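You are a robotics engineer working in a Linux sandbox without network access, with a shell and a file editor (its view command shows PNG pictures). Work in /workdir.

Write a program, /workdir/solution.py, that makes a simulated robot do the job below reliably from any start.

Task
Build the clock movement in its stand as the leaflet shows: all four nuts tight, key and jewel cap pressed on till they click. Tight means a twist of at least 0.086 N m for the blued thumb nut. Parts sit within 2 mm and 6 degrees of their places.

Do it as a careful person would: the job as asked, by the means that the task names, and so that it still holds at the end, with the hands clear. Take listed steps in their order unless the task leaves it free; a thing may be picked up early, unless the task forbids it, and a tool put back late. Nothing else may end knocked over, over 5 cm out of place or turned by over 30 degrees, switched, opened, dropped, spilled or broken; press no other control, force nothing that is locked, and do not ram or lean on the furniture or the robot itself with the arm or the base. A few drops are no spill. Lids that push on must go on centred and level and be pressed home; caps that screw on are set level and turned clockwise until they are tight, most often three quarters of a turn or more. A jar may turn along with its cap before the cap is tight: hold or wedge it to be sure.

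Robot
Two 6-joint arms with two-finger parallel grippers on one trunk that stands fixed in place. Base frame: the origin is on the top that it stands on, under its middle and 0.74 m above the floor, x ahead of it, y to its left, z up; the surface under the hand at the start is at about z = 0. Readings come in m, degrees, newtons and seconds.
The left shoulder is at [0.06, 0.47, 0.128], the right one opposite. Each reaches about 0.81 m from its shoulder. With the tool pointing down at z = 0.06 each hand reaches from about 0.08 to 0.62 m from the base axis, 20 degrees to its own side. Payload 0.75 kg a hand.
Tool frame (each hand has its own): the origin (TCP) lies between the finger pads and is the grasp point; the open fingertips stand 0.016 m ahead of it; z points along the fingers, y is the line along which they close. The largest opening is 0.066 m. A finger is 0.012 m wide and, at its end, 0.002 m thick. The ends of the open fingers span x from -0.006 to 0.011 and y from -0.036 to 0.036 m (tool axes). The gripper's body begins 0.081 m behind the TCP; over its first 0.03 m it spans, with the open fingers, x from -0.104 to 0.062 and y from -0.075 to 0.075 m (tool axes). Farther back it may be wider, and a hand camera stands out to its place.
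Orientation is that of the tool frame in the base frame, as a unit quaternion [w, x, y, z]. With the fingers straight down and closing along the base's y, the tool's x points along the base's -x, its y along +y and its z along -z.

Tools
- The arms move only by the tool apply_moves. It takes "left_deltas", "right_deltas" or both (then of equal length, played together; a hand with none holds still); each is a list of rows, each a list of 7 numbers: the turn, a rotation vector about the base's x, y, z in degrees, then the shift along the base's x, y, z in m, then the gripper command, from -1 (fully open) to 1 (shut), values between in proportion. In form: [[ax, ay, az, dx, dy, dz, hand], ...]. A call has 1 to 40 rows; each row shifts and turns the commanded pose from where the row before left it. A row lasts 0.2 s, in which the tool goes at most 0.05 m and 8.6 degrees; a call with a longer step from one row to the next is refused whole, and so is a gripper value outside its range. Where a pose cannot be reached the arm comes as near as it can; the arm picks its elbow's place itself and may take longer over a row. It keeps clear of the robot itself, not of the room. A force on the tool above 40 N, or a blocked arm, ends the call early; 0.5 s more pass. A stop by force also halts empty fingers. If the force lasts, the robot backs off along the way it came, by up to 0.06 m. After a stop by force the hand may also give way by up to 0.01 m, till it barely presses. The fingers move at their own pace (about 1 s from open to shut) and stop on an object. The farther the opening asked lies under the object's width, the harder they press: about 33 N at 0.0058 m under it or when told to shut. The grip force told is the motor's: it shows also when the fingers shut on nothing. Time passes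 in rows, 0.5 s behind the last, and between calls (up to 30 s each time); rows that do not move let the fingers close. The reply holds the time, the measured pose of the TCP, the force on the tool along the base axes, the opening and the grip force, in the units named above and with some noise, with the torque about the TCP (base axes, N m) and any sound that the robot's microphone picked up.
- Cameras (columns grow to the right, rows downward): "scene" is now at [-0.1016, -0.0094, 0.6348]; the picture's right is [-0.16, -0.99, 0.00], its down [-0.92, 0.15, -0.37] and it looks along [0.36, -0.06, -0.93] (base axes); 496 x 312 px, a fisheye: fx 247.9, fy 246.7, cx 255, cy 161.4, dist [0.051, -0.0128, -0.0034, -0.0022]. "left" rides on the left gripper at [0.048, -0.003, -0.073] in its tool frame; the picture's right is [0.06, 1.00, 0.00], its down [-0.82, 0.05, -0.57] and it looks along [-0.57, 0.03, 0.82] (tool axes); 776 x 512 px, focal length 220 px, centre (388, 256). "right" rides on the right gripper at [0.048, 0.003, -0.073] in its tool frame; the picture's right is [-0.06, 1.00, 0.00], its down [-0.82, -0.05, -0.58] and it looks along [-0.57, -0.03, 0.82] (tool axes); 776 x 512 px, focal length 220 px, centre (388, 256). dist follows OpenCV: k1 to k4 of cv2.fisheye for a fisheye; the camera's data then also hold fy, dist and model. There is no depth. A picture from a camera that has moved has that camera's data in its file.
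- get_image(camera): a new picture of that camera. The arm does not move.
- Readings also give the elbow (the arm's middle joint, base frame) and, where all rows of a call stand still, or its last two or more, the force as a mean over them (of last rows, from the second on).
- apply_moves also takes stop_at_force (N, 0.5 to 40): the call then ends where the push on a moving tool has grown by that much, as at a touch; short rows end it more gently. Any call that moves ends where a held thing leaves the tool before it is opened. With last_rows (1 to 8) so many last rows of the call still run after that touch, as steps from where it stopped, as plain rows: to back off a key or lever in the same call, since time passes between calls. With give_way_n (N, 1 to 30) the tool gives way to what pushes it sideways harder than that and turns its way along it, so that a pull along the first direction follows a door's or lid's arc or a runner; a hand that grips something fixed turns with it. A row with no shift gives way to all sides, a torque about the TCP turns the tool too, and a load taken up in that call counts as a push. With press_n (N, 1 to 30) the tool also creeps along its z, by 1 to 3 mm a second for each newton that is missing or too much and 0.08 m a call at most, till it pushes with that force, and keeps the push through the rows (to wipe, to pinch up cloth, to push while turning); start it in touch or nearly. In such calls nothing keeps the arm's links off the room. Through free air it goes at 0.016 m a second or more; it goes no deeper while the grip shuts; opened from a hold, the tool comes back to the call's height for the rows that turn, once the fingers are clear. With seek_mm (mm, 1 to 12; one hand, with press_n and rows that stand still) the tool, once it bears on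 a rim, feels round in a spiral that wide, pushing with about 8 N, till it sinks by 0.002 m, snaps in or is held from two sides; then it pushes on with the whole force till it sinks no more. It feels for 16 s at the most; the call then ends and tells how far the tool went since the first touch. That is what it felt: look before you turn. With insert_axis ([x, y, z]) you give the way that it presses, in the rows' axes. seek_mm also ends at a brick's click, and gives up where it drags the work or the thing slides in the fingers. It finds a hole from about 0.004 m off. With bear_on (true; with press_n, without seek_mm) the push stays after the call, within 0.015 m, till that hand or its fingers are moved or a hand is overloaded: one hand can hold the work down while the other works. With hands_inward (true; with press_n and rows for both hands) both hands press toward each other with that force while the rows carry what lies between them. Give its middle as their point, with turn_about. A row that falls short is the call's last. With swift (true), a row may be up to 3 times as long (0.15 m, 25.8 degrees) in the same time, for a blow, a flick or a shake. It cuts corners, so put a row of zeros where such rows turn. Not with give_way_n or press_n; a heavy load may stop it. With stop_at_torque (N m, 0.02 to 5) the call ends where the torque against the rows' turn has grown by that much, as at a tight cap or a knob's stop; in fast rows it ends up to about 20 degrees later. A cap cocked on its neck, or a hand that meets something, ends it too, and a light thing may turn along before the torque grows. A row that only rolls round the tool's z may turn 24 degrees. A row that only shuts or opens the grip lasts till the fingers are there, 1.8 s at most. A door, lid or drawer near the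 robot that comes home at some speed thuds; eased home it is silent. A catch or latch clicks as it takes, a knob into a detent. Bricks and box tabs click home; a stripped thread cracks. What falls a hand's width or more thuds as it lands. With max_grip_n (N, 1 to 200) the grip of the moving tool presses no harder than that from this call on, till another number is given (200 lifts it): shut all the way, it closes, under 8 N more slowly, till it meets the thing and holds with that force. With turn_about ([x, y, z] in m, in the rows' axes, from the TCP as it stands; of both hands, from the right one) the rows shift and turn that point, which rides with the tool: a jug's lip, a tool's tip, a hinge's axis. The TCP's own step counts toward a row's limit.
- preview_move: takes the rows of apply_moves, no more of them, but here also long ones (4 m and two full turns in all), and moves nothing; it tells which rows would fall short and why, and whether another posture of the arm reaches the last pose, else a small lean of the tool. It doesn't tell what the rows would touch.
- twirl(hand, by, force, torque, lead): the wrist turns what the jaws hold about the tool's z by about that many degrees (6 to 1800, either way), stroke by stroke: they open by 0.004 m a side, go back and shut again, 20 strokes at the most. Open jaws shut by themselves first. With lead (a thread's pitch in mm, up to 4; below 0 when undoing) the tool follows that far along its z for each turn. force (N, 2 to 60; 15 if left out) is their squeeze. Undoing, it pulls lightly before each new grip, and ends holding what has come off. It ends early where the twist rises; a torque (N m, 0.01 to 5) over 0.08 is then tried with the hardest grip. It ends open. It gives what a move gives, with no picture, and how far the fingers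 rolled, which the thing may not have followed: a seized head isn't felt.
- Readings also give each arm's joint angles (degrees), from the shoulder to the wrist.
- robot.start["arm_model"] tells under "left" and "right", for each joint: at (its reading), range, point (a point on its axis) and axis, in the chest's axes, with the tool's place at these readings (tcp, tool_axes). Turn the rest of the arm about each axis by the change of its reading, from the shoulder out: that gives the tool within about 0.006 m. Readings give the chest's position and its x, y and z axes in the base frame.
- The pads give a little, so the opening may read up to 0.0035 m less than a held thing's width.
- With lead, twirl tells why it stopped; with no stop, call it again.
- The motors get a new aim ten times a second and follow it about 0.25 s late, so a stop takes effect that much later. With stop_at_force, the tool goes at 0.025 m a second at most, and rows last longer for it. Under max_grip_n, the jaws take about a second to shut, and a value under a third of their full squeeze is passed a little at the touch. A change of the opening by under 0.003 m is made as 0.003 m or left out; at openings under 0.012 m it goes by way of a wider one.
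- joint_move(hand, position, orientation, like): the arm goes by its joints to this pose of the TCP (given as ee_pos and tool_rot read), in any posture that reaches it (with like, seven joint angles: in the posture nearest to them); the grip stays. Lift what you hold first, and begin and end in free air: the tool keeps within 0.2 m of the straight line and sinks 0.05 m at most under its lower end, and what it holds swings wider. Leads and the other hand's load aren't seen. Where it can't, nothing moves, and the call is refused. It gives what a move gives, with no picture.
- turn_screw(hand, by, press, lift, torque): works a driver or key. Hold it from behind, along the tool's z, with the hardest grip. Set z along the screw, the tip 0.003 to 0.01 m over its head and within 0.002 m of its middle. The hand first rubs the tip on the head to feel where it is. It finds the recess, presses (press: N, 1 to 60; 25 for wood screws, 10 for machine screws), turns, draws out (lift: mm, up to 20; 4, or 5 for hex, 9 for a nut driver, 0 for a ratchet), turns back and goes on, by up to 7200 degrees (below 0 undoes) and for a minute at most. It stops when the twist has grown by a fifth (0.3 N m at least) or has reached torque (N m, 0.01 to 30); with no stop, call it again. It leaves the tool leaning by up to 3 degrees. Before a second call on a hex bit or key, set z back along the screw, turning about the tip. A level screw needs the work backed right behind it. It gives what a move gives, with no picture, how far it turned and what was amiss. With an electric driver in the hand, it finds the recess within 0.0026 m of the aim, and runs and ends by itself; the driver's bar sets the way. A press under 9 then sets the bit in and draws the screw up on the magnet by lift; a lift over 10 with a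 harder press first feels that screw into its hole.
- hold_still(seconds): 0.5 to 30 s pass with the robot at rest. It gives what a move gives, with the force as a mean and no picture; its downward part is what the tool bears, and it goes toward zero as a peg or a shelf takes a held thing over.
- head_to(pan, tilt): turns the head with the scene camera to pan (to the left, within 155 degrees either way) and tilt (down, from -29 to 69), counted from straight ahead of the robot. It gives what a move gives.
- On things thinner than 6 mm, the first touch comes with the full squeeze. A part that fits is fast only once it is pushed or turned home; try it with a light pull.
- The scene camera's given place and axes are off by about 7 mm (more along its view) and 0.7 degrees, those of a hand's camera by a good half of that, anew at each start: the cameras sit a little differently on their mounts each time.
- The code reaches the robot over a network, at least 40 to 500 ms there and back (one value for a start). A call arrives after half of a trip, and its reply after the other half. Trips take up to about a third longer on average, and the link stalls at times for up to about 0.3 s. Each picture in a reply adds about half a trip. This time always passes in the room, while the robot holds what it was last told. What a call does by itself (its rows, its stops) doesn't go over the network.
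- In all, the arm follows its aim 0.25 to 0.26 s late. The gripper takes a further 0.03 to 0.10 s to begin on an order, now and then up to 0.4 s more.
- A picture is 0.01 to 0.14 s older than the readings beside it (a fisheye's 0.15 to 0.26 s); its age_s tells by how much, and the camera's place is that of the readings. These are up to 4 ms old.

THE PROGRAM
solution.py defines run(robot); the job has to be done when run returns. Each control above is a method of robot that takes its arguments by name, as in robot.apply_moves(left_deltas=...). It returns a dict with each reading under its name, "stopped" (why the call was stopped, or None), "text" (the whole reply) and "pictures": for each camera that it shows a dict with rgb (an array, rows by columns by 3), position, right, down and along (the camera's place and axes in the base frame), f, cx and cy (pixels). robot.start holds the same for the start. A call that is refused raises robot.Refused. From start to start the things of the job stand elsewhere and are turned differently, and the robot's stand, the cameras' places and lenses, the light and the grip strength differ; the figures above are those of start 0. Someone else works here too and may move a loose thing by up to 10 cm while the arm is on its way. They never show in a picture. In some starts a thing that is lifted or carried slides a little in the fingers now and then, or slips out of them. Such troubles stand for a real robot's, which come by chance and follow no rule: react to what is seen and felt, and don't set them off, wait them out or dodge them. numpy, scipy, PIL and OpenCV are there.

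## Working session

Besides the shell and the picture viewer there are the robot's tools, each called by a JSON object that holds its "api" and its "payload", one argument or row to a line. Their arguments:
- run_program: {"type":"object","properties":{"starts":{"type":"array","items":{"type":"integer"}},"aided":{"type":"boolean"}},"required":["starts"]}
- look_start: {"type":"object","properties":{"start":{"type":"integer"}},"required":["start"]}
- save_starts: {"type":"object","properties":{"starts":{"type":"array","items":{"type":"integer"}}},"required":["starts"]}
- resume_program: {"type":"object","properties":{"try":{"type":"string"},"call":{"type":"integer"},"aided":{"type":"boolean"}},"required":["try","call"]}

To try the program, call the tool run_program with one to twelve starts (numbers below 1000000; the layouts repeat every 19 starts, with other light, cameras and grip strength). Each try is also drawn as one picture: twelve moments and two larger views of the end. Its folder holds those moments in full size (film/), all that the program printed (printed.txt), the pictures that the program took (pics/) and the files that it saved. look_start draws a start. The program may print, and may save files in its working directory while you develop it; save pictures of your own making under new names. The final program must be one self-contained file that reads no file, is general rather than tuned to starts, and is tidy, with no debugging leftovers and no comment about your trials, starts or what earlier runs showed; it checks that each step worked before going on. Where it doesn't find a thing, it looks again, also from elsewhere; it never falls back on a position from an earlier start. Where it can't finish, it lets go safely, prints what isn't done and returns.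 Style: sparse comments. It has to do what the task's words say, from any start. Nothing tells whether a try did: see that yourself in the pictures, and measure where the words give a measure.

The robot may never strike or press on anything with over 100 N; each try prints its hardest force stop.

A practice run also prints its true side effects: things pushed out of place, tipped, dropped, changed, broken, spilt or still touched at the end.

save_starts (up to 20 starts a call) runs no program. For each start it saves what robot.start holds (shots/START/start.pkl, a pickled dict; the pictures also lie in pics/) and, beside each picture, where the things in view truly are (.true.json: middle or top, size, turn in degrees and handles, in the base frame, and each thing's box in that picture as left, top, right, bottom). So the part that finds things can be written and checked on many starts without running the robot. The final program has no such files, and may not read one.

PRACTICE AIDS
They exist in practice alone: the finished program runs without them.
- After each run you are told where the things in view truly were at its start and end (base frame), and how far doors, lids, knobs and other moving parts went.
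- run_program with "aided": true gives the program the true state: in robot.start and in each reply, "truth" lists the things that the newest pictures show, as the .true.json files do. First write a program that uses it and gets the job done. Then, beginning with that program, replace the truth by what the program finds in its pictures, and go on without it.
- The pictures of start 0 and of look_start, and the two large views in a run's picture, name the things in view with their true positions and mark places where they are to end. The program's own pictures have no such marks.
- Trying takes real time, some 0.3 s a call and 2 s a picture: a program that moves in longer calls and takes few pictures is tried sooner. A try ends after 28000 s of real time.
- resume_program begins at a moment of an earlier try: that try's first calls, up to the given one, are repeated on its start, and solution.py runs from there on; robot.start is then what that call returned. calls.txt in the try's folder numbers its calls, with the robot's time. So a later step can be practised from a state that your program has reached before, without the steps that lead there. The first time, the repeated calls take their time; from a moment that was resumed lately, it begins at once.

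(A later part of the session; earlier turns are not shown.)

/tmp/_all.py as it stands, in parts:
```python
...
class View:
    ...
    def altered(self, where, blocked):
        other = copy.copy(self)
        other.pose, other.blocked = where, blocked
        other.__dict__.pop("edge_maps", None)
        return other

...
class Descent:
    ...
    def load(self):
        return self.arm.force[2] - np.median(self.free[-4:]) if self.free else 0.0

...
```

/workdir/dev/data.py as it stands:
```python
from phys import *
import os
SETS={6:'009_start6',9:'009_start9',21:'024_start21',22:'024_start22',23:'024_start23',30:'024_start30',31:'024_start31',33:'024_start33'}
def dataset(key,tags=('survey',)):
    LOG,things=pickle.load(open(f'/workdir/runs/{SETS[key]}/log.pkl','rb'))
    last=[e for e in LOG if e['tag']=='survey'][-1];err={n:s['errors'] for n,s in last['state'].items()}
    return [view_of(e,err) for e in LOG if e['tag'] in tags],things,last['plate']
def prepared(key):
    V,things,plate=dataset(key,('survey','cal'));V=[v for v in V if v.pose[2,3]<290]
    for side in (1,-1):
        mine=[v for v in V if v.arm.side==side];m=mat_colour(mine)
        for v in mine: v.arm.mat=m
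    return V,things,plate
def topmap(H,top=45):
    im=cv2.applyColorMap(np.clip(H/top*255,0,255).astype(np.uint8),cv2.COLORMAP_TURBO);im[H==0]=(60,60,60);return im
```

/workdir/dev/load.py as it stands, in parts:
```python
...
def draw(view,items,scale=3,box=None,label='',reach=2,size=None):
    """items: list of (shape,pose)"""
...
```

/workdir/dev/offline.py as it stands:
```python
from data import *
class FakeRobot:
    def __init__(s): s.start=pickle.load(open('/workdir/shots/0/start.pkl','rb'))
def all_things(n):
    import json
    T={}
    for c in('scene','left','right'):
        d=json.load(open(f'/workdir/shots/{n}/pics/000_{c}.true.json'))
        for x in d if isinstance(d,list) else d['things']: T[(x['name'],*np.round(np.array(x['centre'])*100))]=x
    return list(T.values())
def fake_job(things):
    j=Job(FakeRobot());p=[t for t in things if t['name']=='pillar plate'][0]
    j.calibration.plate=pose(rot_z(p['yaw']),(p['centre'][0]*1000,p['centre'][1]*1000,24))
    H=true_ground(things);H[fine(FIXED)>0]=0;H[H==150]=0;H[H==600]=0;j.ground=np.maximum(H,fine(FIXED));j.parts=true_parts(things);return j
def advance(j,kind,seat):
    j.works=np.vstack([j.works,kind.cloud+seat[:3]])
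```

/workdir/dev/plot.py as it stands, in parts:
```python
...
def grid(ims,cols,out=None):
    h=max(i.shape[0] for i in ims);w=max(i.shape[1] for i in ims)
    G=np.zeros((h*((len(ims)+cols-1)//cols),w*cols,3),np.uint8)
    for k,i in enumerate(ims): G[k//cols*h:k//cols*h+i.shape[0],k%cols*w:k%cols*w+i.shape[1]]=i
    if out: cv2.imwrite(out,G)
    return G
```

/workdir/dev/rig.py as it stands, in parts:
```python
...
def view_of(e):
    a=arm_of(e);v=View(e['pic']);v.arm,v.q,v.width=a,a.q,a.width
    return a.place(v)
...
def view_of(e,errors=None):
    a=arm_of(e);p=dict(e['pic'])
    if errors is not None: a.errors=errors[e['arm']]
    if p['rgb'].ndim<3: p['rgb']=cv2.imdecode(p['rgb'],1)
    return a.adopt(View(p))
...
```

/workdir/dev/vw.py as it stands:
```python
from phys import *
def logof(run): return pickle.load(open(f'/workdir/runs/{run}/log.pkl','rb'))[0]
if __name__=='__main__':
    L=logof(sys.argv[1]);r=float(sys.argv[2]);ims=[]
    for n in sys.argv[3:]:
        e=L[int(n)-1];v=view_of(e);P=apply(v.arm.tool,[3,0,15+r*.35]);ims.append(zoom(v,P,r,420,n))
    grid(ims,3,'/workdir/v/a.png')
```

```bash
cd /workdir; tail -30 /tmp/mon.txt | awk 'NR%3==0'; for s in 6 7 11; do echo == $s; cut -c1-200 runs/027_start$s/notes.txt | grep -v -e peck -e lower | tail -14; done; echo; cut -c1-180 runs/027_start2/notes.txt | grep -v -e peck -e lower -e sight | sed -n '/cross bridge at/,$p' | cut -c1-150
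```

```text
22:34:51 2214 0.84 17
22:37:51 2953 1.51 17
22:40:51 1681 0.10 9
22:43:51 1047 0.02 5
22:46:51 1014 0.08 5
22:49:51 1017 0.00 5
22:52:51 1012 0.00 5
22:55:51 352 0.21 2
== 6
[471s 113p]    reach [ 0.1 -0.2 -0.1 -0.3 -0.6 -0.4] -0.1
[474s 114p]    follow 0 0.69 [ 0.2 -0.4 -0.1] [-0.1 -0.2  0. ] [0.69 0.71 0.68 0.71 0.62 0.7  0.53 0.58 0.38]
[476s 115p]    follow 0 0.61 [-0.2  1.2  0.2] [ 0. -0. -0.] [0.61 0.61 0.61 0.45 0.57 0.6  0.45 0.44 0.62]
[480s 116p]    follow 0 0.55 [-0.2  0.2  0.2] [0. 0. 0.] [0.55 0.55 0.56 0.53 0.56 0.56 0.54 0.46 0.56]
[493s 117p]    inspect 0.51 0.5 [ 0.2  0.4  0.   0.2 -0.   0.8] [0.51 0.33 0.31 0.3  0.27 0.22]
[494s 117p] pillar at [ 188. -201.   27.] tilt 0 right 60 10 cost 0.3 direct
[496s 118p]    sight 0.5 [-0.2  0.  -0.   0.1 -0.2  0.4]
[497s 119p]    sight 0.51 [-0.2  0.   0.  -0.  -0.  -0.2]
[499s 119p]    reach [ 0.2  0.3  0.4 -0.1  0.3  1.2] -1.6
[501s 120p]    follow 0 0.63 [-0.6  0.   0.5] [-0.  -0.   0.1] [0.63 0.64 0.64 0.64 0.58 0.6  0.6  0.46 0.26]
[504s 121p]    follow 0 0.62 [ 0.6 -0.2 -0.5] [-0.1  0.2  0. ] [0.62 0.62 0.63 0.62 0.4  0.62 0.66 0.45 0.48]
[507s 122p]    follow 0 0.64 [-0.1 -0.   0.1] [-0.  -0.2  0. ] [0.64 0.64 0.64 0.64 0.54 0.7  0.68 0.47 0.69]
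[521s 123p]    inspect 0.5 0.49 [ 0.2  0.7  0.1  0.1 -0.3  0.6] [0.5  0.25 0.17 0.15 0.14 0.13]
[521s 123p] PRINT Stopped: the cross bridge cannot be got at. Not done: cross bridge, straight bridge, thumb nut, thumb nut, thumb nut, thumb nut, balance wheel, ratchet wheel, jewel cap, winding key.
== 7
[347s 81p]    sight 0.75 [ 0.   0.1  0.  -0.3 -0.1  0.7]
[351s 81p]    reach [ 0.  -0.   0.2 -0.7  0.4  2.3] -3.4
[353s 82p]    follow 0 0.71 [-0.3 -0.6  0.6] [ 0.1 -0.1  0. ] [0.71 0.71 0.71 0.72 0.35 0.71 0.66 0.41 0.71]
[356s 83p]    follow 0 0.67 [ 0.1  0.1 -0.2] [-0. -0.  0.] [0.67 0.67 0.66 0.66 0.62 0.36 0.57 0.68 0.35]
[359s 84p]    follow 0 0.71 [-0.1  0.6  0.1] [ 0.1  0.  -0.1] [0.71 0.69 0.7  0.71 0.39 0.43 0.7  0.4  0.38]
[372s 85p]    inspect 0.57 0.56 [-0.1  0.5 -0.   0.1 -0.2  0.5] [0.57 0.24 0.23 0.21 0.21 0.2 ]
[373s 85p] escape wheel at [169. -20.  18.] tilt 0 right 90 0 cost 1.2 direct
[375s 86p]    sight 0.73 [-0.1  0.   0.   0.4 -0.5 -0.7]
[376s 87p]    sight 0.69 [-0.   0.1 -0.  -0.1 -0.   0. ]
[377s 87p]    reach [-0.   0.   0.  -0.2  0.1 -0.6] -0.2
[380s 88p]    follow 0.045 0.67 [  0.1 -29.6   0.2] [-0.3 -0.1 -0.1] [0.61 0.67 0.66 0.65 0.67 0.71 0.7  0.67 0.7 ]
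[384s 89p]    follow 0.045 0.66 [-1.2 32.6  0.8] [0.3 0.1 0.1] [0.6  0.65 0.64 0.66 0.6  0.63 0.55 0.38 0.57]
[385s 89p] PRINT Stopped: row 1 steps farther than a row can; nothing moved. Not done: escape wheel, pallet anchor, pillar, pillar, pillar, pillar, cross bridge, straight bridge, thumb nut, thumb nut,
[387s 90p]    follow 0 0.6 [ 0.1 -0.  -0. ] [ 0. -0. -0.] [0.6  0.63 0.63 0.62 0.37 0.57 0.53 0.5  0.5 ]
== 11
[337s 86p]    follow 0 0.66 [-0.1 -0.7  0.1] [ 0.1 -0.3 -0. ] [0.66 0.7  0.7  0.7  0.65 0.69 0.58 0.55 0.62]
[340s 87p]    follow 0 0.67 [ 0.1 -0.2 -0.1] [-0.   0.   0.1] [0.67 0.69 0.69 0.69 0.56 0.64 0.68 0.61 0.63]
[348s 88p]    follow 0 0.69 [ 0.2  0.  -0.1] [0. 0. 0.] [0.69 0.7  0.7  0.69 0.64 0.69 0.64 0.63 0.56]
[362s 89p]    inspect 0.74 0.58 [ 0.1  0.  -0.   0.  -0.   0.3] [0.74 0.74 0.28 0.2  0.17 0.15]
[363s 89p] pallet anchor at [129. 259.  20.] tilt 0 left 75 20 cost 4.1 direct
[367s 90p]    sight 0.8 [-0.  -0.  -0.4  0.4 -0.1 -0. ]
[368s 91p]    sight 0.81 [-0.  -0.   0.  -0.2  0.  -0.4]
[370s 91p]    reach [ 0.   0.1  0.1  0.1 -0.3 -0. ] -0.1
[372s 92p]    follow 0.045 0.9 [31.   0.5 84.6] [-1.   0.9  0.3] [0.83 0.9  0.9  0.87 0.44 0.85 0.39 0.83 0.85]
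[382s 93p]    follow 0 0.78 [ 0. -0. -0.] [0.  0.1 0. ] [0.78 0.79 0.79 0.79 0.78 0.32 0.31 0.32 0.78]
[390s 94p]    follow 0 0.83 [-0.1  0.1  0.2] [ 0.1 -0.   0. ] [0.83 0.83 0.82 0.83 0.82 0.82 0.78 0.83 0.32]
[407s 95p]    follow 0 0.84 [ 0.1 -1.7 -0.2] [0.3 0.  0.3] [0.84 0.85 0.77 0.86 0.86 0.79 0.28 0.38 0.76]
[407s 95p] PRINT Stopped: row 1 steps farther than a row can; nothing moved. Not done: pallet anchor, pillar, pillar, pillar, pillar, cross bridge, straight bridge, thumb nut, thumb nut, thumb nut, th
[411s 96p]    follow 0 0.77 [ 0.  -0.1 -0. ] [0. 0. 0.] [0.77 0.78 0.77 0.76 0.79 0.8  0.38 0.37 0.36]

[505s 123p] cross bridge at [430. -48.  22.] tilt 0 right 90 10 cost 1.2 direct
[510s 125p]    reach [-0.1 -0.2  0.1  0.4 -0.2 -0.2] 0.6
[512s 126p]    follow 0 0.6 [-0.1  0.4  0.3] [-0.2 -0.2  0.3] [0.6  0.6  0.6  0.6  0.6  0.6  0.6  0.24 0.22]
[515s 127p]    follow 0 0.63 [ 0.1  0.2 -0. ] [ 0.  0. -0.] [0.63 0.63 0.63 0.63 0.61 0.63 0.63 0.22 0.25]
[520s 128p]    follow 0 0.61 [-0.1  0.1 -0.1] [ 0. -0. -0.] [0.61 0.62 0.62 0.62 0.61 0.61 0.61 0.29 0.24]
[533s 129p]    inspect 0.66 0.8 [-0.3  0.  -0.   0.4 -0.3  0.3] [0.66 0.29 0.21 0.15 0.13]
[533s 129p] straight bridge at [439.  40.  23.] tilt 0 left 270 10 cost 0.6 direct
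[538s 131p]    reach [-0.2 -0.2 -0.   0.8  0.2  1.5] -2.4
[541s 132p]    follow 0.045 0.58 [-0.1  3.1  0.2] [-0.1 -0.4  0.1] [0.42 0.58 0.43 0.58 0.59 0.56 0.37 0.36 0.35]
[544s 133p]    follow 0 0.62 [ 0.  -0.1  0.1] [ 0.1 -0.1  0.1] [0.62 0.62 0.43 0.62 0.59 0.58 0.61 0.38 0.46]
[547s 134p]    follow 0 0.67 [-0.   0.1 -0.1] [-0. -0. -0.] [0.67 0.67 0.48 0.67 0.62 0.63 0.66 0.45 0.31]
[562s 135p]    inspect 0.66 0.67 [-0.9 -0.6 -0.1 -0.4 -0.1  0.6] [0.66 0.65 0.3  0.18 0.17 0.14]
[563s 135p] thumb nut at [202. -98.   7.] tilt 0 left 285 20 cost 0.5 direct
[568s 137p]    reach [-0.1  0.1  0.1  0.  -0.  -0.5] 0.3
[571s 138p]    follow 0 0.82 [ 0.   0.5 -0. ] [-0.  -0.1 -0. ] [0.82 0.82 0.82 0.82 0.79 0.79 0.8  0.41 0.75]
[574s 139p]    follow 0 0.77 [-0.  -0.3  0.1] [-0. -0. -0.] [0.77 0.77 0.78 0.77 0.75 0.75 0.75 0.73 0.72]
[576s 140p]    follow 0 0.77 [-0.  -0.2  0. ] [-0. -0. -0.] [0.77 0.78 0.77 0.77 0.74 0.74 0.75 0.72 0.73]
[585s 141p]    inspect 0.69 0.64 [ 0.2 -0.2 -0.1 -0.2 -0.1  5. ] [0.69 0.69 0.32]
[599s 142p]    stroke 280 [ 0.6 -0.5  0.5] 17.7 -0.02 None
[609s 142p]    stroke 280 [ 0.2 -0.3  0.2] 17.4 0.06 None
[616s 142p]    stroke 280 [ 0.8 -0.3 -2.1] 17.7 -0.03 None
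[624s 142p]    stroke 280 [0.3 0.  2.3] 17.7 -0.01 None
[633s 142p]    stroke 280 [ 0.7 -0.2 -1.4] 17.7 0.01 None
[641s 142p]    stroke 280 [ 0.6 -0.4  1.4] 17.4 0.02 None
[650s 142p]    stroke 280 [ 0.3 -0.3 -2.7] 17.7 -0.05 None
[665s 142p]    stroke 260 [0.1 0.1 1.4] 17.7 0.22 None
[671s 142p]    twists [0.   0.16 0.22] 17.7 17.7
[674s 143p]    inspect 0.85 0.65 [ 0.2  0.3  0.1  0.3 -0.1  1. ] [0.85 0.82 0.19]
[674s 143p] thumb nut at [ 380. -158.    6.] tilt 0 right 15 20 cost 1.4 direct
[680s 145p]    reach [ 0.2 -0.3  0.1  0.4  0.5  1.5] -0.2
[682s 146p]    follow 0 0.81 [0.  0.4 0.1] [-0.  -0.3 -0.1] [0.81 0.81 0.81 0.81 0.79 0.79 0.81 0.75 0.31]
[685s 147p]    follow 0 0.84 [-0.  0.  0.] [ 0. -0.  0.] [0.84 0.84 0.84 0.84 0.81 0.8  0.82 0.38 0.76]
[689s 148p]    follow 0 0.83 [-0.  -0.1  0.1] [-0.  0. -0.] [0.83 0.83 0.83 0.84 0.82 0.81 0.83 0.76 0.31]
[699s 149p]    inspect 0.73 0.64 [-0.2 -0.4 -0.  -0.  -0.1  4.5] [0.73 0.73 0.29]
[712s 150p]    stroke 280 [-0.5  0.1 -3.1] 17.7 0.03 None
[720s 150p]    stroke 280 [ 0.   0.2 -0.9] 17.4 0.02 None
[728s 150p]    stroke 280 [ 0.2  0.3 -1.6] 17.7 0.01 None
[735s 150p]    stroke 280 [-0.4  0.3 -1.4] 18.0 0.03 None
[745s 150p]    stroke 280 [-0.3  0.2  1.5] 17.7 -0.04 None
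[754s 150p]    stroke 280 [ 0.4 -0.1 -1.4] 17.4 0.01 None
[771s 150p]    stroke 280 [ 0.5  0.  -2.5] 17.7 0.0 None
[787s 150p]    stroke 200 [-1.8 -0.4 -1.8] 17.7 0.15 None
[801s 150p]    twists [0.   0.09 0.12 0.12 0.16 0.13 0.16 0.25] 17.7 17.4
[804s 151p]    inspect 0.79 0.65 [ 0.2  0.1  0.   0.2 -0.1  0.7] [0.79 0.77 0.43]
[804s 151p] thumb nut at [ 397. -314.    7.] tilt 0 right 30 10 cost 0.0 direct
[810s 153p]    reach [-0.  -0.  -0.   0.  -0.2 -0.4] -0.4
[812s 154p]    follow 0 0.75 [-0.   0.5  0.1] [-0.1 -0.2 -0.1] [0.75 0.76 0.76 0.76 0.74 0.76 0.7  0.75 0.72]
[814s 155p]    follow 0 0.77 [ 0.  -0.4 -0. ] [ 0. -0. -0.] [0.77 0.77 0.77 0.77 0.77 0.78 0.71 0.65 0.78]
[818s 156p]    follow 0 0.71 [-0.  -0.4  0. ] [-0.  -0.  -0.1] [0.71 0.71 0.7  0.71 0.69 0.7  0.7  0.71 0.68]
[828s 157p]    inspect 0.75 0.66 [ 0.3 -0.  -0.   0.2 -0.2  5.5] [0.75 0.75 0.33]
[840s 158p]    stroke 280 [-0.2 -0.1 -1.3] 18.0 0.01 None
[850s 158p]    stroke 280 [-0.1  0.2 -0.2] 17.7 -0.01 None
[861s 158p]    stroke 280 [-0.5  1.7  2.2] 17.4 0.01 None
[871s 158p]    stroke 280 [ 0.2 -0.7  1.5] 17.7 0.0 None
[884s 158p]    stroke 280 [-0.3 -0.4 -2. ] 17.7 0.02 None
[899s 158p]    stroke 280 [-0.6 -0.1 -2.4] 17.4 0.0 None
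[912s 158p]    stroke 280 [-0.1 -0.3  0.9] 17.7 0.0 None
[923s 158p]    stroke 210 [-0.8  0.4 -2. ] 17.4 -0.14 stopped in row 4 (right hand): the torque grew by the amount asked; the commanded pose is now th
[931s 158p]    twists [0.   0.19 0.3 ] 17.4 17.4
[933s 159p]    inspect 0.73 0.65 [-0.3 -0.3  0.  -0.1  0.1 -0.4] [0.73 0.72 0.14]
[933s 159p] thumb nut at [ 134. -224.    7.] tilt 0 right 90 10 cost 0.1 direct
[938s 161p]    reach [ 0.2  0.1 -0.2 -0.1  0.3  0.5] 1.1
[940s 162p]    follow 0 0.78 [-0.   0.5  0. ] [0.2 0.  0.1] [0.78 0.79 0.79 0.79 0.75 0.75 0.77 0.78 0.78]
[943s 163p]    follow 0 0.77 [ 0. -0.  0.] [-0. -0.  0.] [0.77 0.77 0.77 0.77 0.73 0.76 0.76 0.77 0.73]
[946s 164p]    follow 0 0.75 [-0.  -0.2  0. ] [ 0. -0. -0.] [0.75 0.75 0.74 0.75 0.75 0.75 0.74 0.74 0.74]
[965s 165p]    inspect 0.73 0.65 [-0.1 -0.4 -0.1 -0.1  0.   4.4] [0.73 0.73 0.29]
[978s 166p]    stroke 280 [-0.2  0.8  1.7] 17.4 0.01 None
[988s 166p]    stroke 280 [ 0.2 -0.  -1.3] 17.7 0.03 None
[999s 166p]    stroke 280 [ 0.1  0.4 -2. ] 18.0 0.03 None
[1009s 166p]    stroke 280 [ 0.1 -0.5 -1.4] 17.7 0.01 None
[1021s 166p]    stroke 280 [ 0.3  2.3 -2.9] 17.4 0.0 None
[1036s 166p]    stroke 280 [ 0.4 -0.6 -0.6] 18.0 0.01 None
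[1057s 166p]    stroke 280 [0.4 0.3 2. ] 17.4 0.03 None
[1084s 166p]    stroke 280 [ 0.1 -0.6 -1.4] 17.7 0.0 None
[1103s 166p]    stroke 220 [-1.2  1.  -0.1] 17.7 0.26 None
[1126s 166p]    twists [0.   0.19 0.17 0.17 0.13 0.11 0.12 0.14 0.1  0.17 0.19 0.26] 17.7 17.7
[1128s 167p]    inspect 0.65 0.65 [-1.   0.2  0.1  0.   0.4  1.5] [0.65 0.63 0.15]
[1138s 168p]    stroke 0 [-1.1  0.2  0.7] 17.7 -0.1 stopped in row 1 (right hand): the torque grew by the amount asked; the commanded pose is now the 
[1143s 168p]    twists [0.   0.24 0.17] 17.4 17.4
[1146s 169p]    inspect 0.58 0.65 [-0.7 -0.4  0.1 -0.2  0.3  1.2] [0.58 0.56 0.15]
[1158s 170p]    stroke 0 [ 0.8  0.2 -1.2] 17.4 -0.19 stopped in row 1 (right hand): the torque grew by the amount asked; the commanded pose is now the
[1167s 170p]    twists [0.   0.09 0.15 0.25] 17.4 17.4
[1170s 171p]    inspect 0.59 0.65 [-0.3 -0.3  0.1 -0.2  0.1  0.8] [0.59 0.58 0.14]
[1170s 171p] balance wheel at [415. 115.   9.] tilt 15 left 0 20 cost 0.8 direct
[1177s 173p]    reach [-0.1 -0.   0.2  0.4 -0.1  1.4] -2.1
[1179s 174p]    follow 0 0.88 [ 0.  -0.1 -0. ] [ 0.1 -0.   0.1] [0.88 0.88 0.88 0.88 0.88 0.86 0.88 0.52 0.88]
[1182s 175p]    follow 0 0.83 [ 0.1 -0.1 -0.2] [ 0.2 -0.  -0. ] [0.83 0.83 0.83 0.83 0.83 0.49 0.82 0.54 0.83]
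[1184s 176p]    follow 0 0.81 [-0. -0.  0.] [-0.  0.  0.] [0.81 0.82 0.81 0.82 0.81 0.45 0.81 0.53 0.81]
[1194s 177p]    inspect 0.83 0.81 [ 0.2  0.1 -0.   0.2 -0.1  0.2] [0.83 0.33 0.24 0.15]
[1195s 177p] ratchet wheel at [474. 228.   8.] tilt 0 left 45 0 cost 1.8 direct
[1199s 179p]    reach [-0.   0.1  0.  -0.  -0.1 -0. ] 0.4
[1201s 180p]    follow 0 0.39 [-0.   0.3 -0.2] [-0.1  0.4  0.1] [0.39 0.39 0.39 0.39 0.3  0.26 0.27 0.28 0.3 ]
[1204s 181p]    follow 0 0.42 [-0.1 -0.3 -0. ] [0.2 0.2 0.1] [0.42 0.26 0.29 0.42 0.28 0.27 0.29 0.29 0.25]
[1209s 182p]    follow 0 0.44 [-0.  -0.1  0. ] [-0.  -0.1 -0. ] [0.44 0.43 0.43 0.43 0.3  0.29 0.3  0.3  0.3 ]
[1224s 183p]    inspect 0.51 0.72 [-0.7 -0.   0.1 -0.1  0.3 -1.4] [0.51 0.49 0.37 0.15 0.14]
[1224s 183p] jewel cap at [ 434. -186.    6.] tilt 0 right 30 10 cost 0.0 direct
[1231s 185p]    reach [-0.2  0.2  0.2 -1.5  0.1  2.3] 0.9
[1233s 186p]    follow 0 0.69 [-0.2  0.6 -0.1] [ 0.1 -0.8 -0.1] [0.69 0.72 0.72 0.72 0.63 0.58 0.63 0.66 0.52]
[1236s 187p]    follow 0 0.67 [-0.  -0.   0.1] [-0.  0.  0.] [0.67 0.72 0.71 0.7  0.51 0.54 0.52 0.59 0.53]
[1239s 188p]    follow 0 0.67 [ 0.  0. -0.] [ 0. -0.  0.] [0.67 0.71 0.71 0.71 0.57 0.57 0.6  0.46 0.57]
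[1258s 189p]    inspect 0.67 0.78 [ 0.2  0.  -0.   0.  -0.3  0.7] [0.67 0.31]
[1258s 189p] winding key at [474. 126.   9.] tilt 106 left 270 70 cost 10.7 ('RELAY', array([471., 185.,   9.]), 10)
[1266s 191p]    reach [-0.2  0.2 -0.1 -0.5 -0.3  0.4] -1.5
[1269s 192p]    follow 0 0.67 [-0.  -0.7 -0.1] [-0.1  0.  -0.1] [0.67 0.67 0.68 0.67 0.67 0.67 0.65 0.67 0.68]
[1273s 193p]    follow 0.045 0.78 [ 9.  -1.7  3.7] [0.3 0.3 0.2] [0.67 0.78 0.71 0.7  0.67 0.54 0.61 0.67 0.6 ]
[1291s 199p] identify 9 1 [] -> []
[1291s 199p] winding key at [472. 188.   9.] tilt 91 left 270 90 cost 13.5 ('RELAY', array([470., 187.,  26.]), 20)
[1296s 201p]    reach [-0.1  0.1 -0.4 -0.7  0.1 -0.5] 0.3
[1299s 202p]    follow 0.045 0.67 [-0.1 -3.5 -1.9] [-0.   0.2  0. ] [0.61 0.62 0.53 0.67 0.49 0.46 0.55 0.57 0.4 ]
[1303s 203p]    follow 0 0.62 [-0.1 -0.   0.6] [ 0.1 -0.   0.1] [0.62 0.65 0.64 0.64 0.55 0.6  0.52 0.53 0.52]
[1322s 209p] identify 8 1 [] -> []
[1322s 209p] winding key at [469. 160.   9.] tilt 91 left 90 -62 cost 7.5 direct
[1329s 211p]    reach [ 0.1  0.1  0.   0.1 -0.1  1.3] -2.3
[1332s 212p]    follow 0.045 0.51 [ 0.4 -3.4 -0.5] [ 1.  -0.3  0.2] [0.18 0.51 0.51 0.34 0.45 0.55 0.46 0.54 0.54]
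[1338s 213p]    follow 0 0.64 [ 0.2  0.3 -0.3] [ 0.2 -0.1 -0.2] [0.64 0.64 0.63 0.64 0.66 0.66 0.66 0.28 0.66]
[1338s 213p] PRINT Trying again: the plate was not seen.
[1342s 214p]    follow 0 0.57 [ 0.   0.3 -0.2] [ 0.  -0.   0.1] [0.57 0.57 0.56 0.58 0.59 0.59 0.5  0.5  0.53]
[1352s 215p] winding key at [147. -80.   9.] tilt 62 right 90 -62 cost 7.7 direct
[1358s 217p] PRINT Stopped: row 1 steps farther than a row can; nothing moved. Not done: winding key.
```

```bash
cd /workdir; cat > dev/vf.py <<'E'
from vw import *
KINDS={k.name:k for k in ORDER}
ims=[]
for a in sys.argv[1:]:
    if 'start' in a: L=logof(a);continue
    e=L[int(a)-1];v=view_of(e);near=v.altered(v.arm.lens,v.blocked)
    for w in ('before','after'): ims.append(draw(near,[(KINDS[e['kind']].shape,e[w])],size=310,label=a+w))
grid(ims,4,'/workdir/v/a.png')
E
python dev/vf.py 027_start7 88 89 027_start11 92 93 027_start2 193 212
```

```text
(no output)
```

View /workdir/v/a.png

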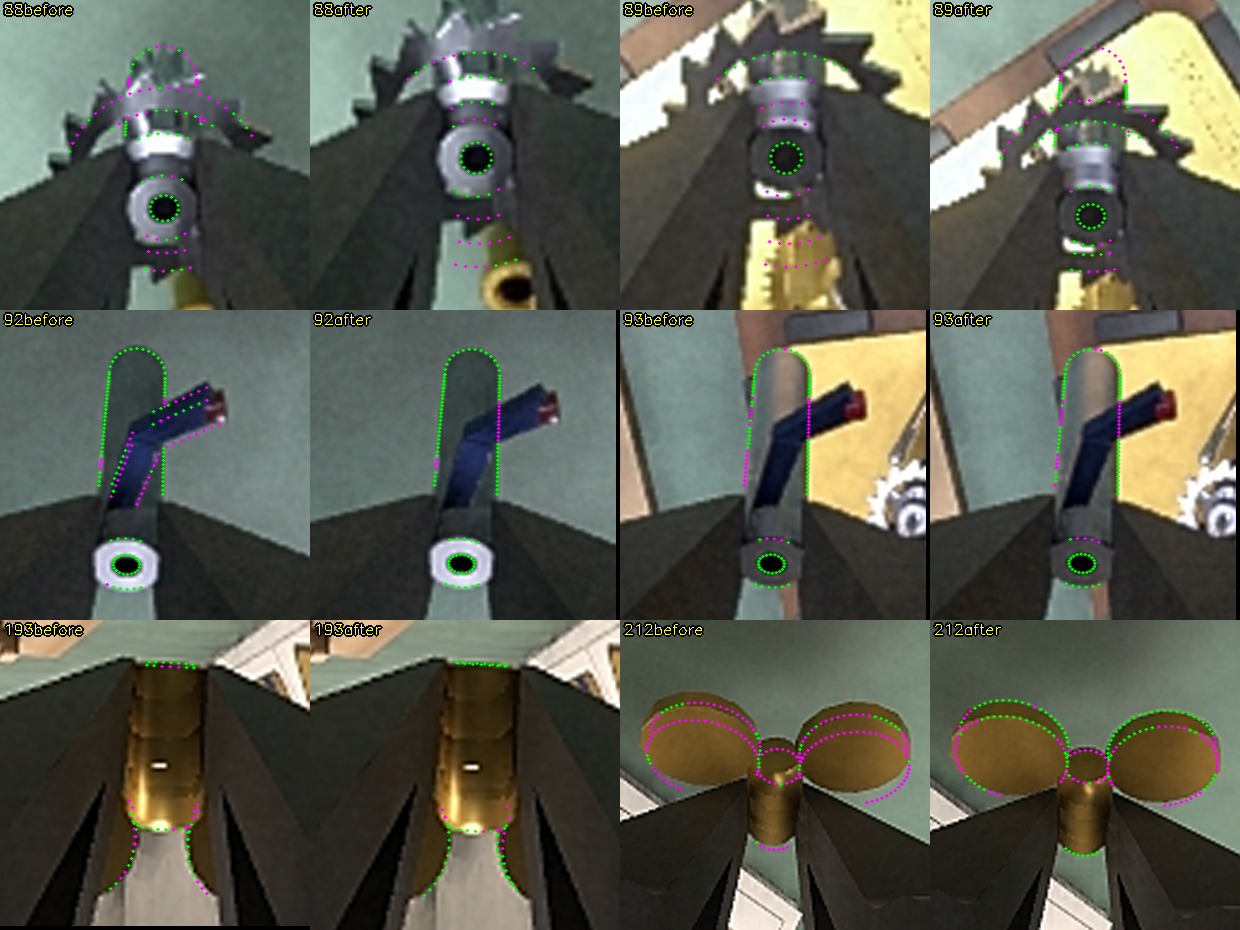

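```bash
cd /workdir; cat > dev/vp.py <<'E'
from vw import *
ims=[]
for a in sys.argv[1:]:
    if 'start' in a: L=logof(a);continue
    e=L[int(a)-1];v=view_of(e);ims.append(draw(v,[(PLATE,e['plate'])],scale=.83,box=(0,0,776,400),label=a))
grid(ims,2,'/workdir/v/a.png')
E
python dev/vp.py 027_start2 190 193 194 203 213 217
```

```text
(no output)
```

View /workdir/v/a.png

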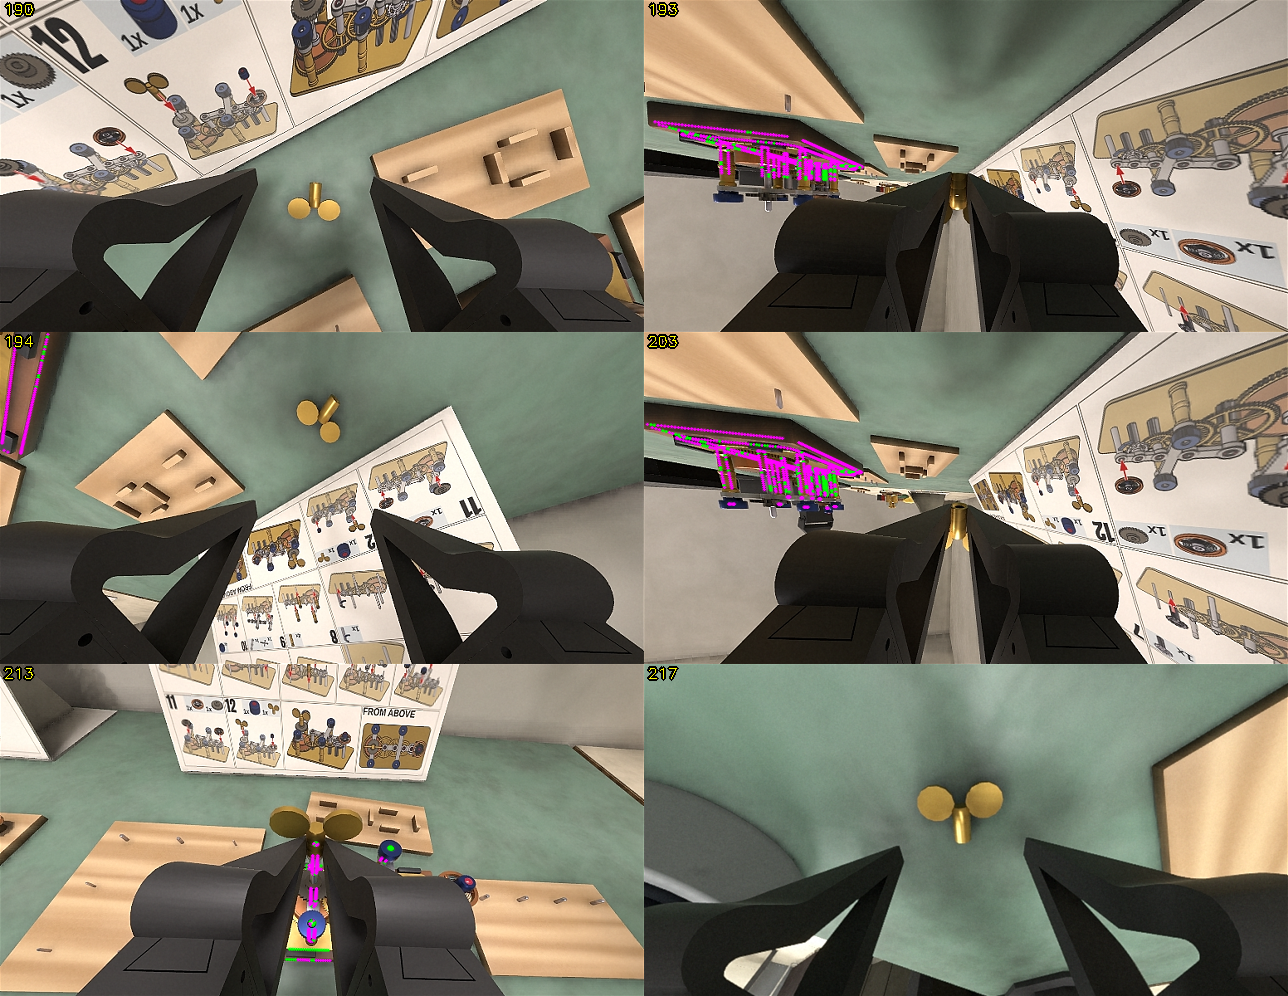

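```bash
cd /workdir; cat src/g_map.py; sed -n 1,60p src/g_recog.py
```

```text
MAT, WOOD, GLARE, STEEL, BRASS, BLUE, RED, UNSEEN = range(8)
CELL, BOARD_TOP = 2, 8.0
LEVELS = np.array([2, 5, 8, 11, 14, 17, 20, 24, 28, 32, 36, 40, 44])
GRID = np.dstack(np.meshgrid(*(np.arange(n // CELL) * CELL + low for n, low in zip(MAP_SIZE, MAP_ORIGIN)), [0], indexing="ij"))
FIXED = np.maximum.reduce([height * (np.linalg.norm(GRID - middle, axis=2) < radius) for middle, radius, height in (
    ((0, 0, 0), 52, 25), ((-5, 0, 0), 40, 600), *(((60, y, 0), *size) for y in (-470, 470) for size in ((108, 45), (75, 190))))]).astype(np.float32)


def chroma(rgb):
    logs = np.log(cv2.GaussianBlur(rgb.astype(np.float32), (0, 0), 0.7) + 8)
    return logs[..., 0] - logs[..., 1], logs[..., 2] - logs[..., 1], logs[..., 1]


def mat_colour(views):
    """The green mat's chroma, as one camera renders it."""
    red, blue, light = (np.concatenate(part) for part in zip(*(chroma(view.rgb[:200:3, ::3]) for view in views)))
    mat = (light > 4) & (red < np.percentile(red[light > 4], 8) + 0.07)
    for _ in range(2):
        colour = np.median(red[mat]), np.median(blue[mat])
        mat = (light > 4) & (np.abs(red - colour[0]) < 0.06) & (np.abs(blue - colour[1]) < 0.06)
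    return colour


def materials(view, mat):
    red, blue, light = chroma(view.rgb)
    red, blue, coded = red - mat[0], blue - mat[1], np.clip(light * 40, 0, 255).astype(np.uint8)
    even = cv2.absdiff(coded, cv2.medianBlur(coded, 15)) < 11
    pale = even & (blue > -0.34) & (red < 0.5)
    tests = {UNSEEN: view.blocked > 0, MAT: even & (np.abs(red) < 0.085) & (np.abs(blue) < 0.1),
             WOOD: pale & (red > 0.2) & (blue < -0.06), GLARE: pale & (view.rgb[..., 0] > 245),
             BLUE: blue > 0.3, RED: red > 0.55, BRASS: blue < -0.34}
    return np.select(list(tests.values()), list(tests), STEEL).astype(np.uint8)


def disc(diameter):
    return cv2.getStructuringElement(cv2.MORPH_ELLIPSE, (int(diameter / CELL) | 1,) * 2)


def covered(view, points, margin=0):
    """The pixels within the hull of these points."""
    mask = np.zeros_like(view.blocked)
    ahead = points[apply(inverse(view.pose), points)[:, 2] > 5]
    if len(ahead):
        cv2.fillConvexPoly(mask, cv2.convexHull(view.project(ahead).clip(-9000, 9000).round().astype(np.int32)), 1)
    return cv2.dilate(mask, np.ones((2 * margin + 1,) * 2)) > 0


def vote(views, masks, z):
    """The share of the views in which each cell of the level z falls on the mask, and their weight."""
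    total = np.zeros((*MAP_SIZE // CELL, 2), np.float32)
    for view, mask in zip(views, masks):
        lens = np.array([[view.f, 0, view.centre[0]], [0, view.f, view.centre[1]], [0, 0, 1]])
        spread_out = np.c_[[0, CELL, 0], [CELL, 0, 0], np.r_[MAP_ORIGIN, z] - view.pose[:3, 3]]
        total += cv2.warpPerspective(np.dstack([mask * view.trust, view.trust]).astype(np.float32), lens @ view.pose[:3, :3].T @ spread_out,
                                     total.shape[1::-1], flags=cv2.INTER_LINEAR | cv2.WARP_INVERSE_MAP)
    return total[..., 0] / (total[..., 1] + 1e-3), total[..., 1]


def coarse_cells(points):
    return tuple(at // CELL for at in cells(points))


def fine(coarse):
    return np.kron(coarse, np.ones((CELL, CELL))).astype(np.float32)


def inside(where, half):
    return (np.abs(apply(inverse(where), GRID)[..., :2]) < half).all(2)


def silhouette(view, points):
    """The window of the picture round these points, and their mask in it."""
    uv = view.project(points).round().astype(int)
    low, high = np.clip(uv.min(0) - 9, 0, view.size - 1), np.clip(uv.max(0) + 10, 1, view.size)
    uv = uv[((uv >= low) & (uv < high)).all(1)] - low
    mask = np.zeros((high - low)[::-1], np.uint8)
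    mask[uv[:, 1], uv[:, 0]] = 1
    return np.s_[low[1]:high[1], low[0]:high[0]], cv2.morphologyEx(mask, cv2.MORPH_CLOSE, np.ones((3, 3)))


class Layout:
    """What a round of views tells of the bench: boards, tall things, and small things standing about."""

    def __init__(self, views, plate, earlier=None):
        self.views, self.plate = views, plate
        self.taken = (FIXED > 0) | inside(plate, (90, 52))
        for view in views:
            self.prepare(view)
        self.boards = earlier.boards if earlier else self.find_boards()
        self.floor = sum((inside(*board) for board in self.boards), 0 * FIXED).clip(0, 1) * BOARD_TOP
        self.tall = earlier.tall if earlier else self.find_tall()
        self.shunned = cv2.dilate(np.maximum(self.tall, FIXED), disc(14)) > 0
        for view in views:
            self.mark_oddities(view)

    def add(self, view):
        self.prepare(view)
        self.mark_oddities(view)
        self.views.append(view)

    def prepare(self, view):
        view.materials = materials(view, view.arm.mat)
        far = np.linalg.norm(view.on_mat() - view.pose[:3, 3], axis=2)
        usable = view.blocked == 0
        for corners in (((-89, -51, -PLATE_TOP), (89, 51, 2)), ((-74, -42, 0), (74, 42, 58))):
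            usable &= ~covered(view, apply(self.plate, box_points(*corners, 20)))
        view.trust = (np.clip((400 - far) / 170, 0, 1) ** 2 * usable).astype(np.float16)

    def share(self, kinds, z):
        return vote(self.views, [np.isin(view.materials, kinds) for view in self.views], z)

    def level(self, points):
        return self.floor[coarse_cells(points)]

    def find_boards(self):
        wood, weight = self.share((WOOD, GLARE), BOARD_TOP)
        grain = self.share((WOOD,), BOARD_TOP)[0]
        bare = (self.share((MAT,), BOARD_TOP)[0] > 0.25) | (weight < 0.05) | self.taken
        count, labels = cv2.connectedComponents(cv2.morphologyEx((~bare).astype(np.uint8), cv2.MORPH_OPEN, disc(62)))
        boards = []
        for area in (labels == k for k in range(1, count)):
            middle, size, angle = cv2.minAreaRect(GRID[area][:, :2].astype(np.float32))
            if wood[area].mean() > 0.5 and grain[area].mean() > 0.15 and max(size) < 250:
                boards.append((pose(rot_z(angle), (*middle, 0)), np.array(size) / 2 + 0.5))
        return boards

    def find_tall(self):
        """The leaflets, as slopes that rise from where the mat ends."""
        hidden = np.uint8((self.share((MAT,), 0)[0] < 0.2) & (self.floor == 0) & ~self.taken & (GRID[..., 0] > 300))
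        hidden = cv2.dilate(hidden & cv2.dilate(cv2.morphologyEx(hidden, cv2.MORPH_OPEN, disc(70)), disc(24)), disc(8))
        return np.minimum(cv2.distanceTransform(hidden, cv2.DIST_L2, 5) * CELL * 2.8, 275)

    def mark_oddities(self, view):
        """Marks the pixels that are neither mat nor board."""
        view.odd = view.materials > MAT
        for where, half in self.boards:
            outer = covered(view, apply(where, box_points((*-half - 2, 0), (*half + 2, BOARD_TOP), 20)), 2)
            inner = covered(view, apply(where, box_points((*-half + 5, BOARD_TOP), (*half - 5, BOARD_TOP), 20)))
            view.odd &= ~outer | (view.materials > GLARE)
            view.trust[outer & ~inner & (view.materials < BRASS)] *= 0.05
        view.trust[self.shunned[coarse_cells(view.on_mat())]] = 0

    def explain(self, part):
        for view in self.views:
            if apply(inverse(view.pose), part.middle)[2] > 50:
                window, mask = silhouette(view, part.cloud())
                view.trust[window][cv2.dilate(mask, np.ones((9, 9))) > 0] = 0

    def carve(self):
        """For each level, the cells that most views see as odd."""
        masks = [cv2.dilate(view.odd.astype(np.uint8), np.ones((3, 3))) for view in self.views]
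        free = ~self.taken & ~self.shunned
        shares = [vote(self.views, masks, z) for z in LEVELS]
        return np.array([(share > 0.62) & (weight > 0.4) & free & (z > self.floor) for z, (share, weight) in zip(LEVELS, shares)])

    def spots(self):
        """Where things seem to stand, the bulkiest first."""
        filled = self.carve()
        bulk = cv2.GaussianBlur((filled * np.exp(-LEVELS / 30)[:, None, None]).sum(0), (0, 0), 3.0)
        bulk += 1e-9 * np.arange(bulk.size).reshape(bulk.shape)
        peaks = (bulk >= cv2.dilate(bulk, disc(22))) & (bulk > 0.3) & inside(pose(None, (300, 0, 0)), (310, 540)) & ~self.shunned
        return list(GRID[peaks][np.argsort(-bulk[peaks])].astype(float))

    def ground(self):
        """The heights of all that has not been explained as a part."""
        filled = self.carve()
        rooted = np.cumprod(filled | (LEVELS[:, None, None] <= self.floor), axis=0) * filled
        things = (rooted * LEVELS[:, None, None]).max(0)
        things = np.where(things > self.floor + 4, np.minimum(things + 3, 19), 0)
        return fine(np.maximum.reduce([self.floor, things, self.tall, FIXED]))
REST_TOP = 18.0
FAINT, FAIR, SURE, CERTAIN = 0.2, 0.38, 0.5, 0.6
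BRIDGES, AIRY = (CROSS, STRAIGHT), (LARGE, MEDIUM, SMALL, ESCAPE, ANCHOR, STRAIGHT)
TINTS = {BARREL: (0.14, 0), LARGE: (0.3, 0), MEDIUM: (0.32, 0), SMALL: (0.32, 0), ANCHOR: (0, 0.18), PILLAR: (0.72, 0),
         NUT: (0, 0.75), BALANCE: (0.01, 0.07), CAP: (0, 0.72), KEY: (0.72, 0)}


@functools.lru_cache(None)
def resting_ways(kind):
    """The rotations in which a kind of part can lie on a level top."""
    solids = kind.shape.solids
    middles = np.array([np.array([x, y, (z0 + z1) / 2])[[0, 2, 1] if upright else [0, 1, 2]] for x, y, _, _, z0, z1, upright in solids])
    centre = np.average(middles, 0, (solids[:, 2] ** 2 - solids[:, 3].clip(0) ** 2) * (solids[:, 5] - solids[:, 4]))
    hull = ConvexHull(kind.cloud)
    corners, ways = kind.cloud[hull.vertices] - centre, []
    downs = hull.equations[:, :3]
    if not kind.period:
        downs = np.c_[np.hypot(downs[:, 0], downs[:, 1]), 0 * downs[:, 0], downs[:, 2]]
    heights = (downs @ corners.T).max(1)
    for down, height in sorted(zip(downs, heights), key=lambda pair: pair[1]):
        way = swing(down + [1e-4, 0, 0], -UP)
        twins = [down, down * [-1, -1, 1]] if kind.period == 180 else [down]
        rocked = [rot_y(k) @ way for k in (-3, 3)] + [turn(np.array(k) * 2) @ way for k in itertools.product((-1, 1), (-1, 0, 1), (0,)) if kind.period]
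        if all((corners @ -other[2]).max() > height for other in rocked) and \
                all(angle_between(twin, -other[2]) > 12 for twin in twins for other in ways):
            ways.append(way)
    return ways


def attitudes(kind, usual):
    """Rotations to try when looking for a part: as it usually stands, or fallen and propped up."""
    if usual:
        ways = [rot_x(90) if kind is KEY else np.eye(3)]
        return [rot_z(yaw) @ way for way in ways for yaw in (range(0, 360 if kind is KEY else kind.period, 10) or [0])]
    ways = resting_ways(kind) + [rot_y(tilt) for tilt in (15, 32) if not kind.period]
    if kind is KEY:
        ways += [turn(lean) @ rot_x(90) for lean in ((18, 0, 0), (-18, 0, 0), (0, 18, 0), (0, -18, 0))]
    return [rot_z(yaw) @ way for way in ways for yaw in (range(0, 360, 15) if kind.period or abs(way[2, 2]) < 0.99 else [0])]


def best_views(views, spot, count=4):
    ranked = []
    for view in views:
        uv = view.project(spot + lattice(12, 12) + UP * 14)
        far = norm(view.pose[:3, 3] - spot)
        if far < 380 and view.clear(uv).mean() > 0.7:
            at = uv.clip(0, view.size - 1).astype(int)
            ranked.append((far + 150 * (view.trust[at[:, 1], at[:, 0]] == 0).mean(), len(ranked), view))
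    return [view for *_, view in sorted(ranked)[:count]]


def off_colour(kind, stuff, slack):
    """How far the shares of brass and blue among these pixels are from the kind's."""
    shares = [(stuff == material).sum() / max(len(stuff), 1) for material in (BRASS, BLUE)]
    return np.maximum(np.abs(np.sqrt(shares) - np.sqrt(TINTS.get(kind, (0, 0)))) - slack, 0).sum()


def merit(part, views):
    """How well a part's edges, outline and colours agree with the views; about 0.5 to 0.8 for a true one."""
    scores, weights = [0.0], [0.01]
```

```bash
cd /workdir; cat > /tmp/g1.py <<'E'
import sys;sys.path.insert(0,'/workdir/dev')
from offline import *
ims=[]
for r in ('027_start6','026_start6'):
    held,G=pickle.load(open(f'/workdir/runs/{r}/state.pkl','rb'));G=G.astype(np.float32)
    ims.append(cv2.resize(topmap(G[150+360:150+560,700-160:700+140],60),None,fx=2,fy=2,interpolation=0)[::-1,::-1].copy())
grid(ims,2,'/workdir/v/a.png')
E
python /tmp/g1.py; head -3 runs/027_start6/notes.txt | cut -c1-300
```

```text
[180s 57p] identify 37 20 [] -> []
[191s 57p] spring barrel at [128.  79.  10.] tilt 0 left 240 10 cost 0.5 direct
[199s 58p]    sight 0.76 [ 0.1 -0.1  0.  -0.  -0.3  0.1]
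```

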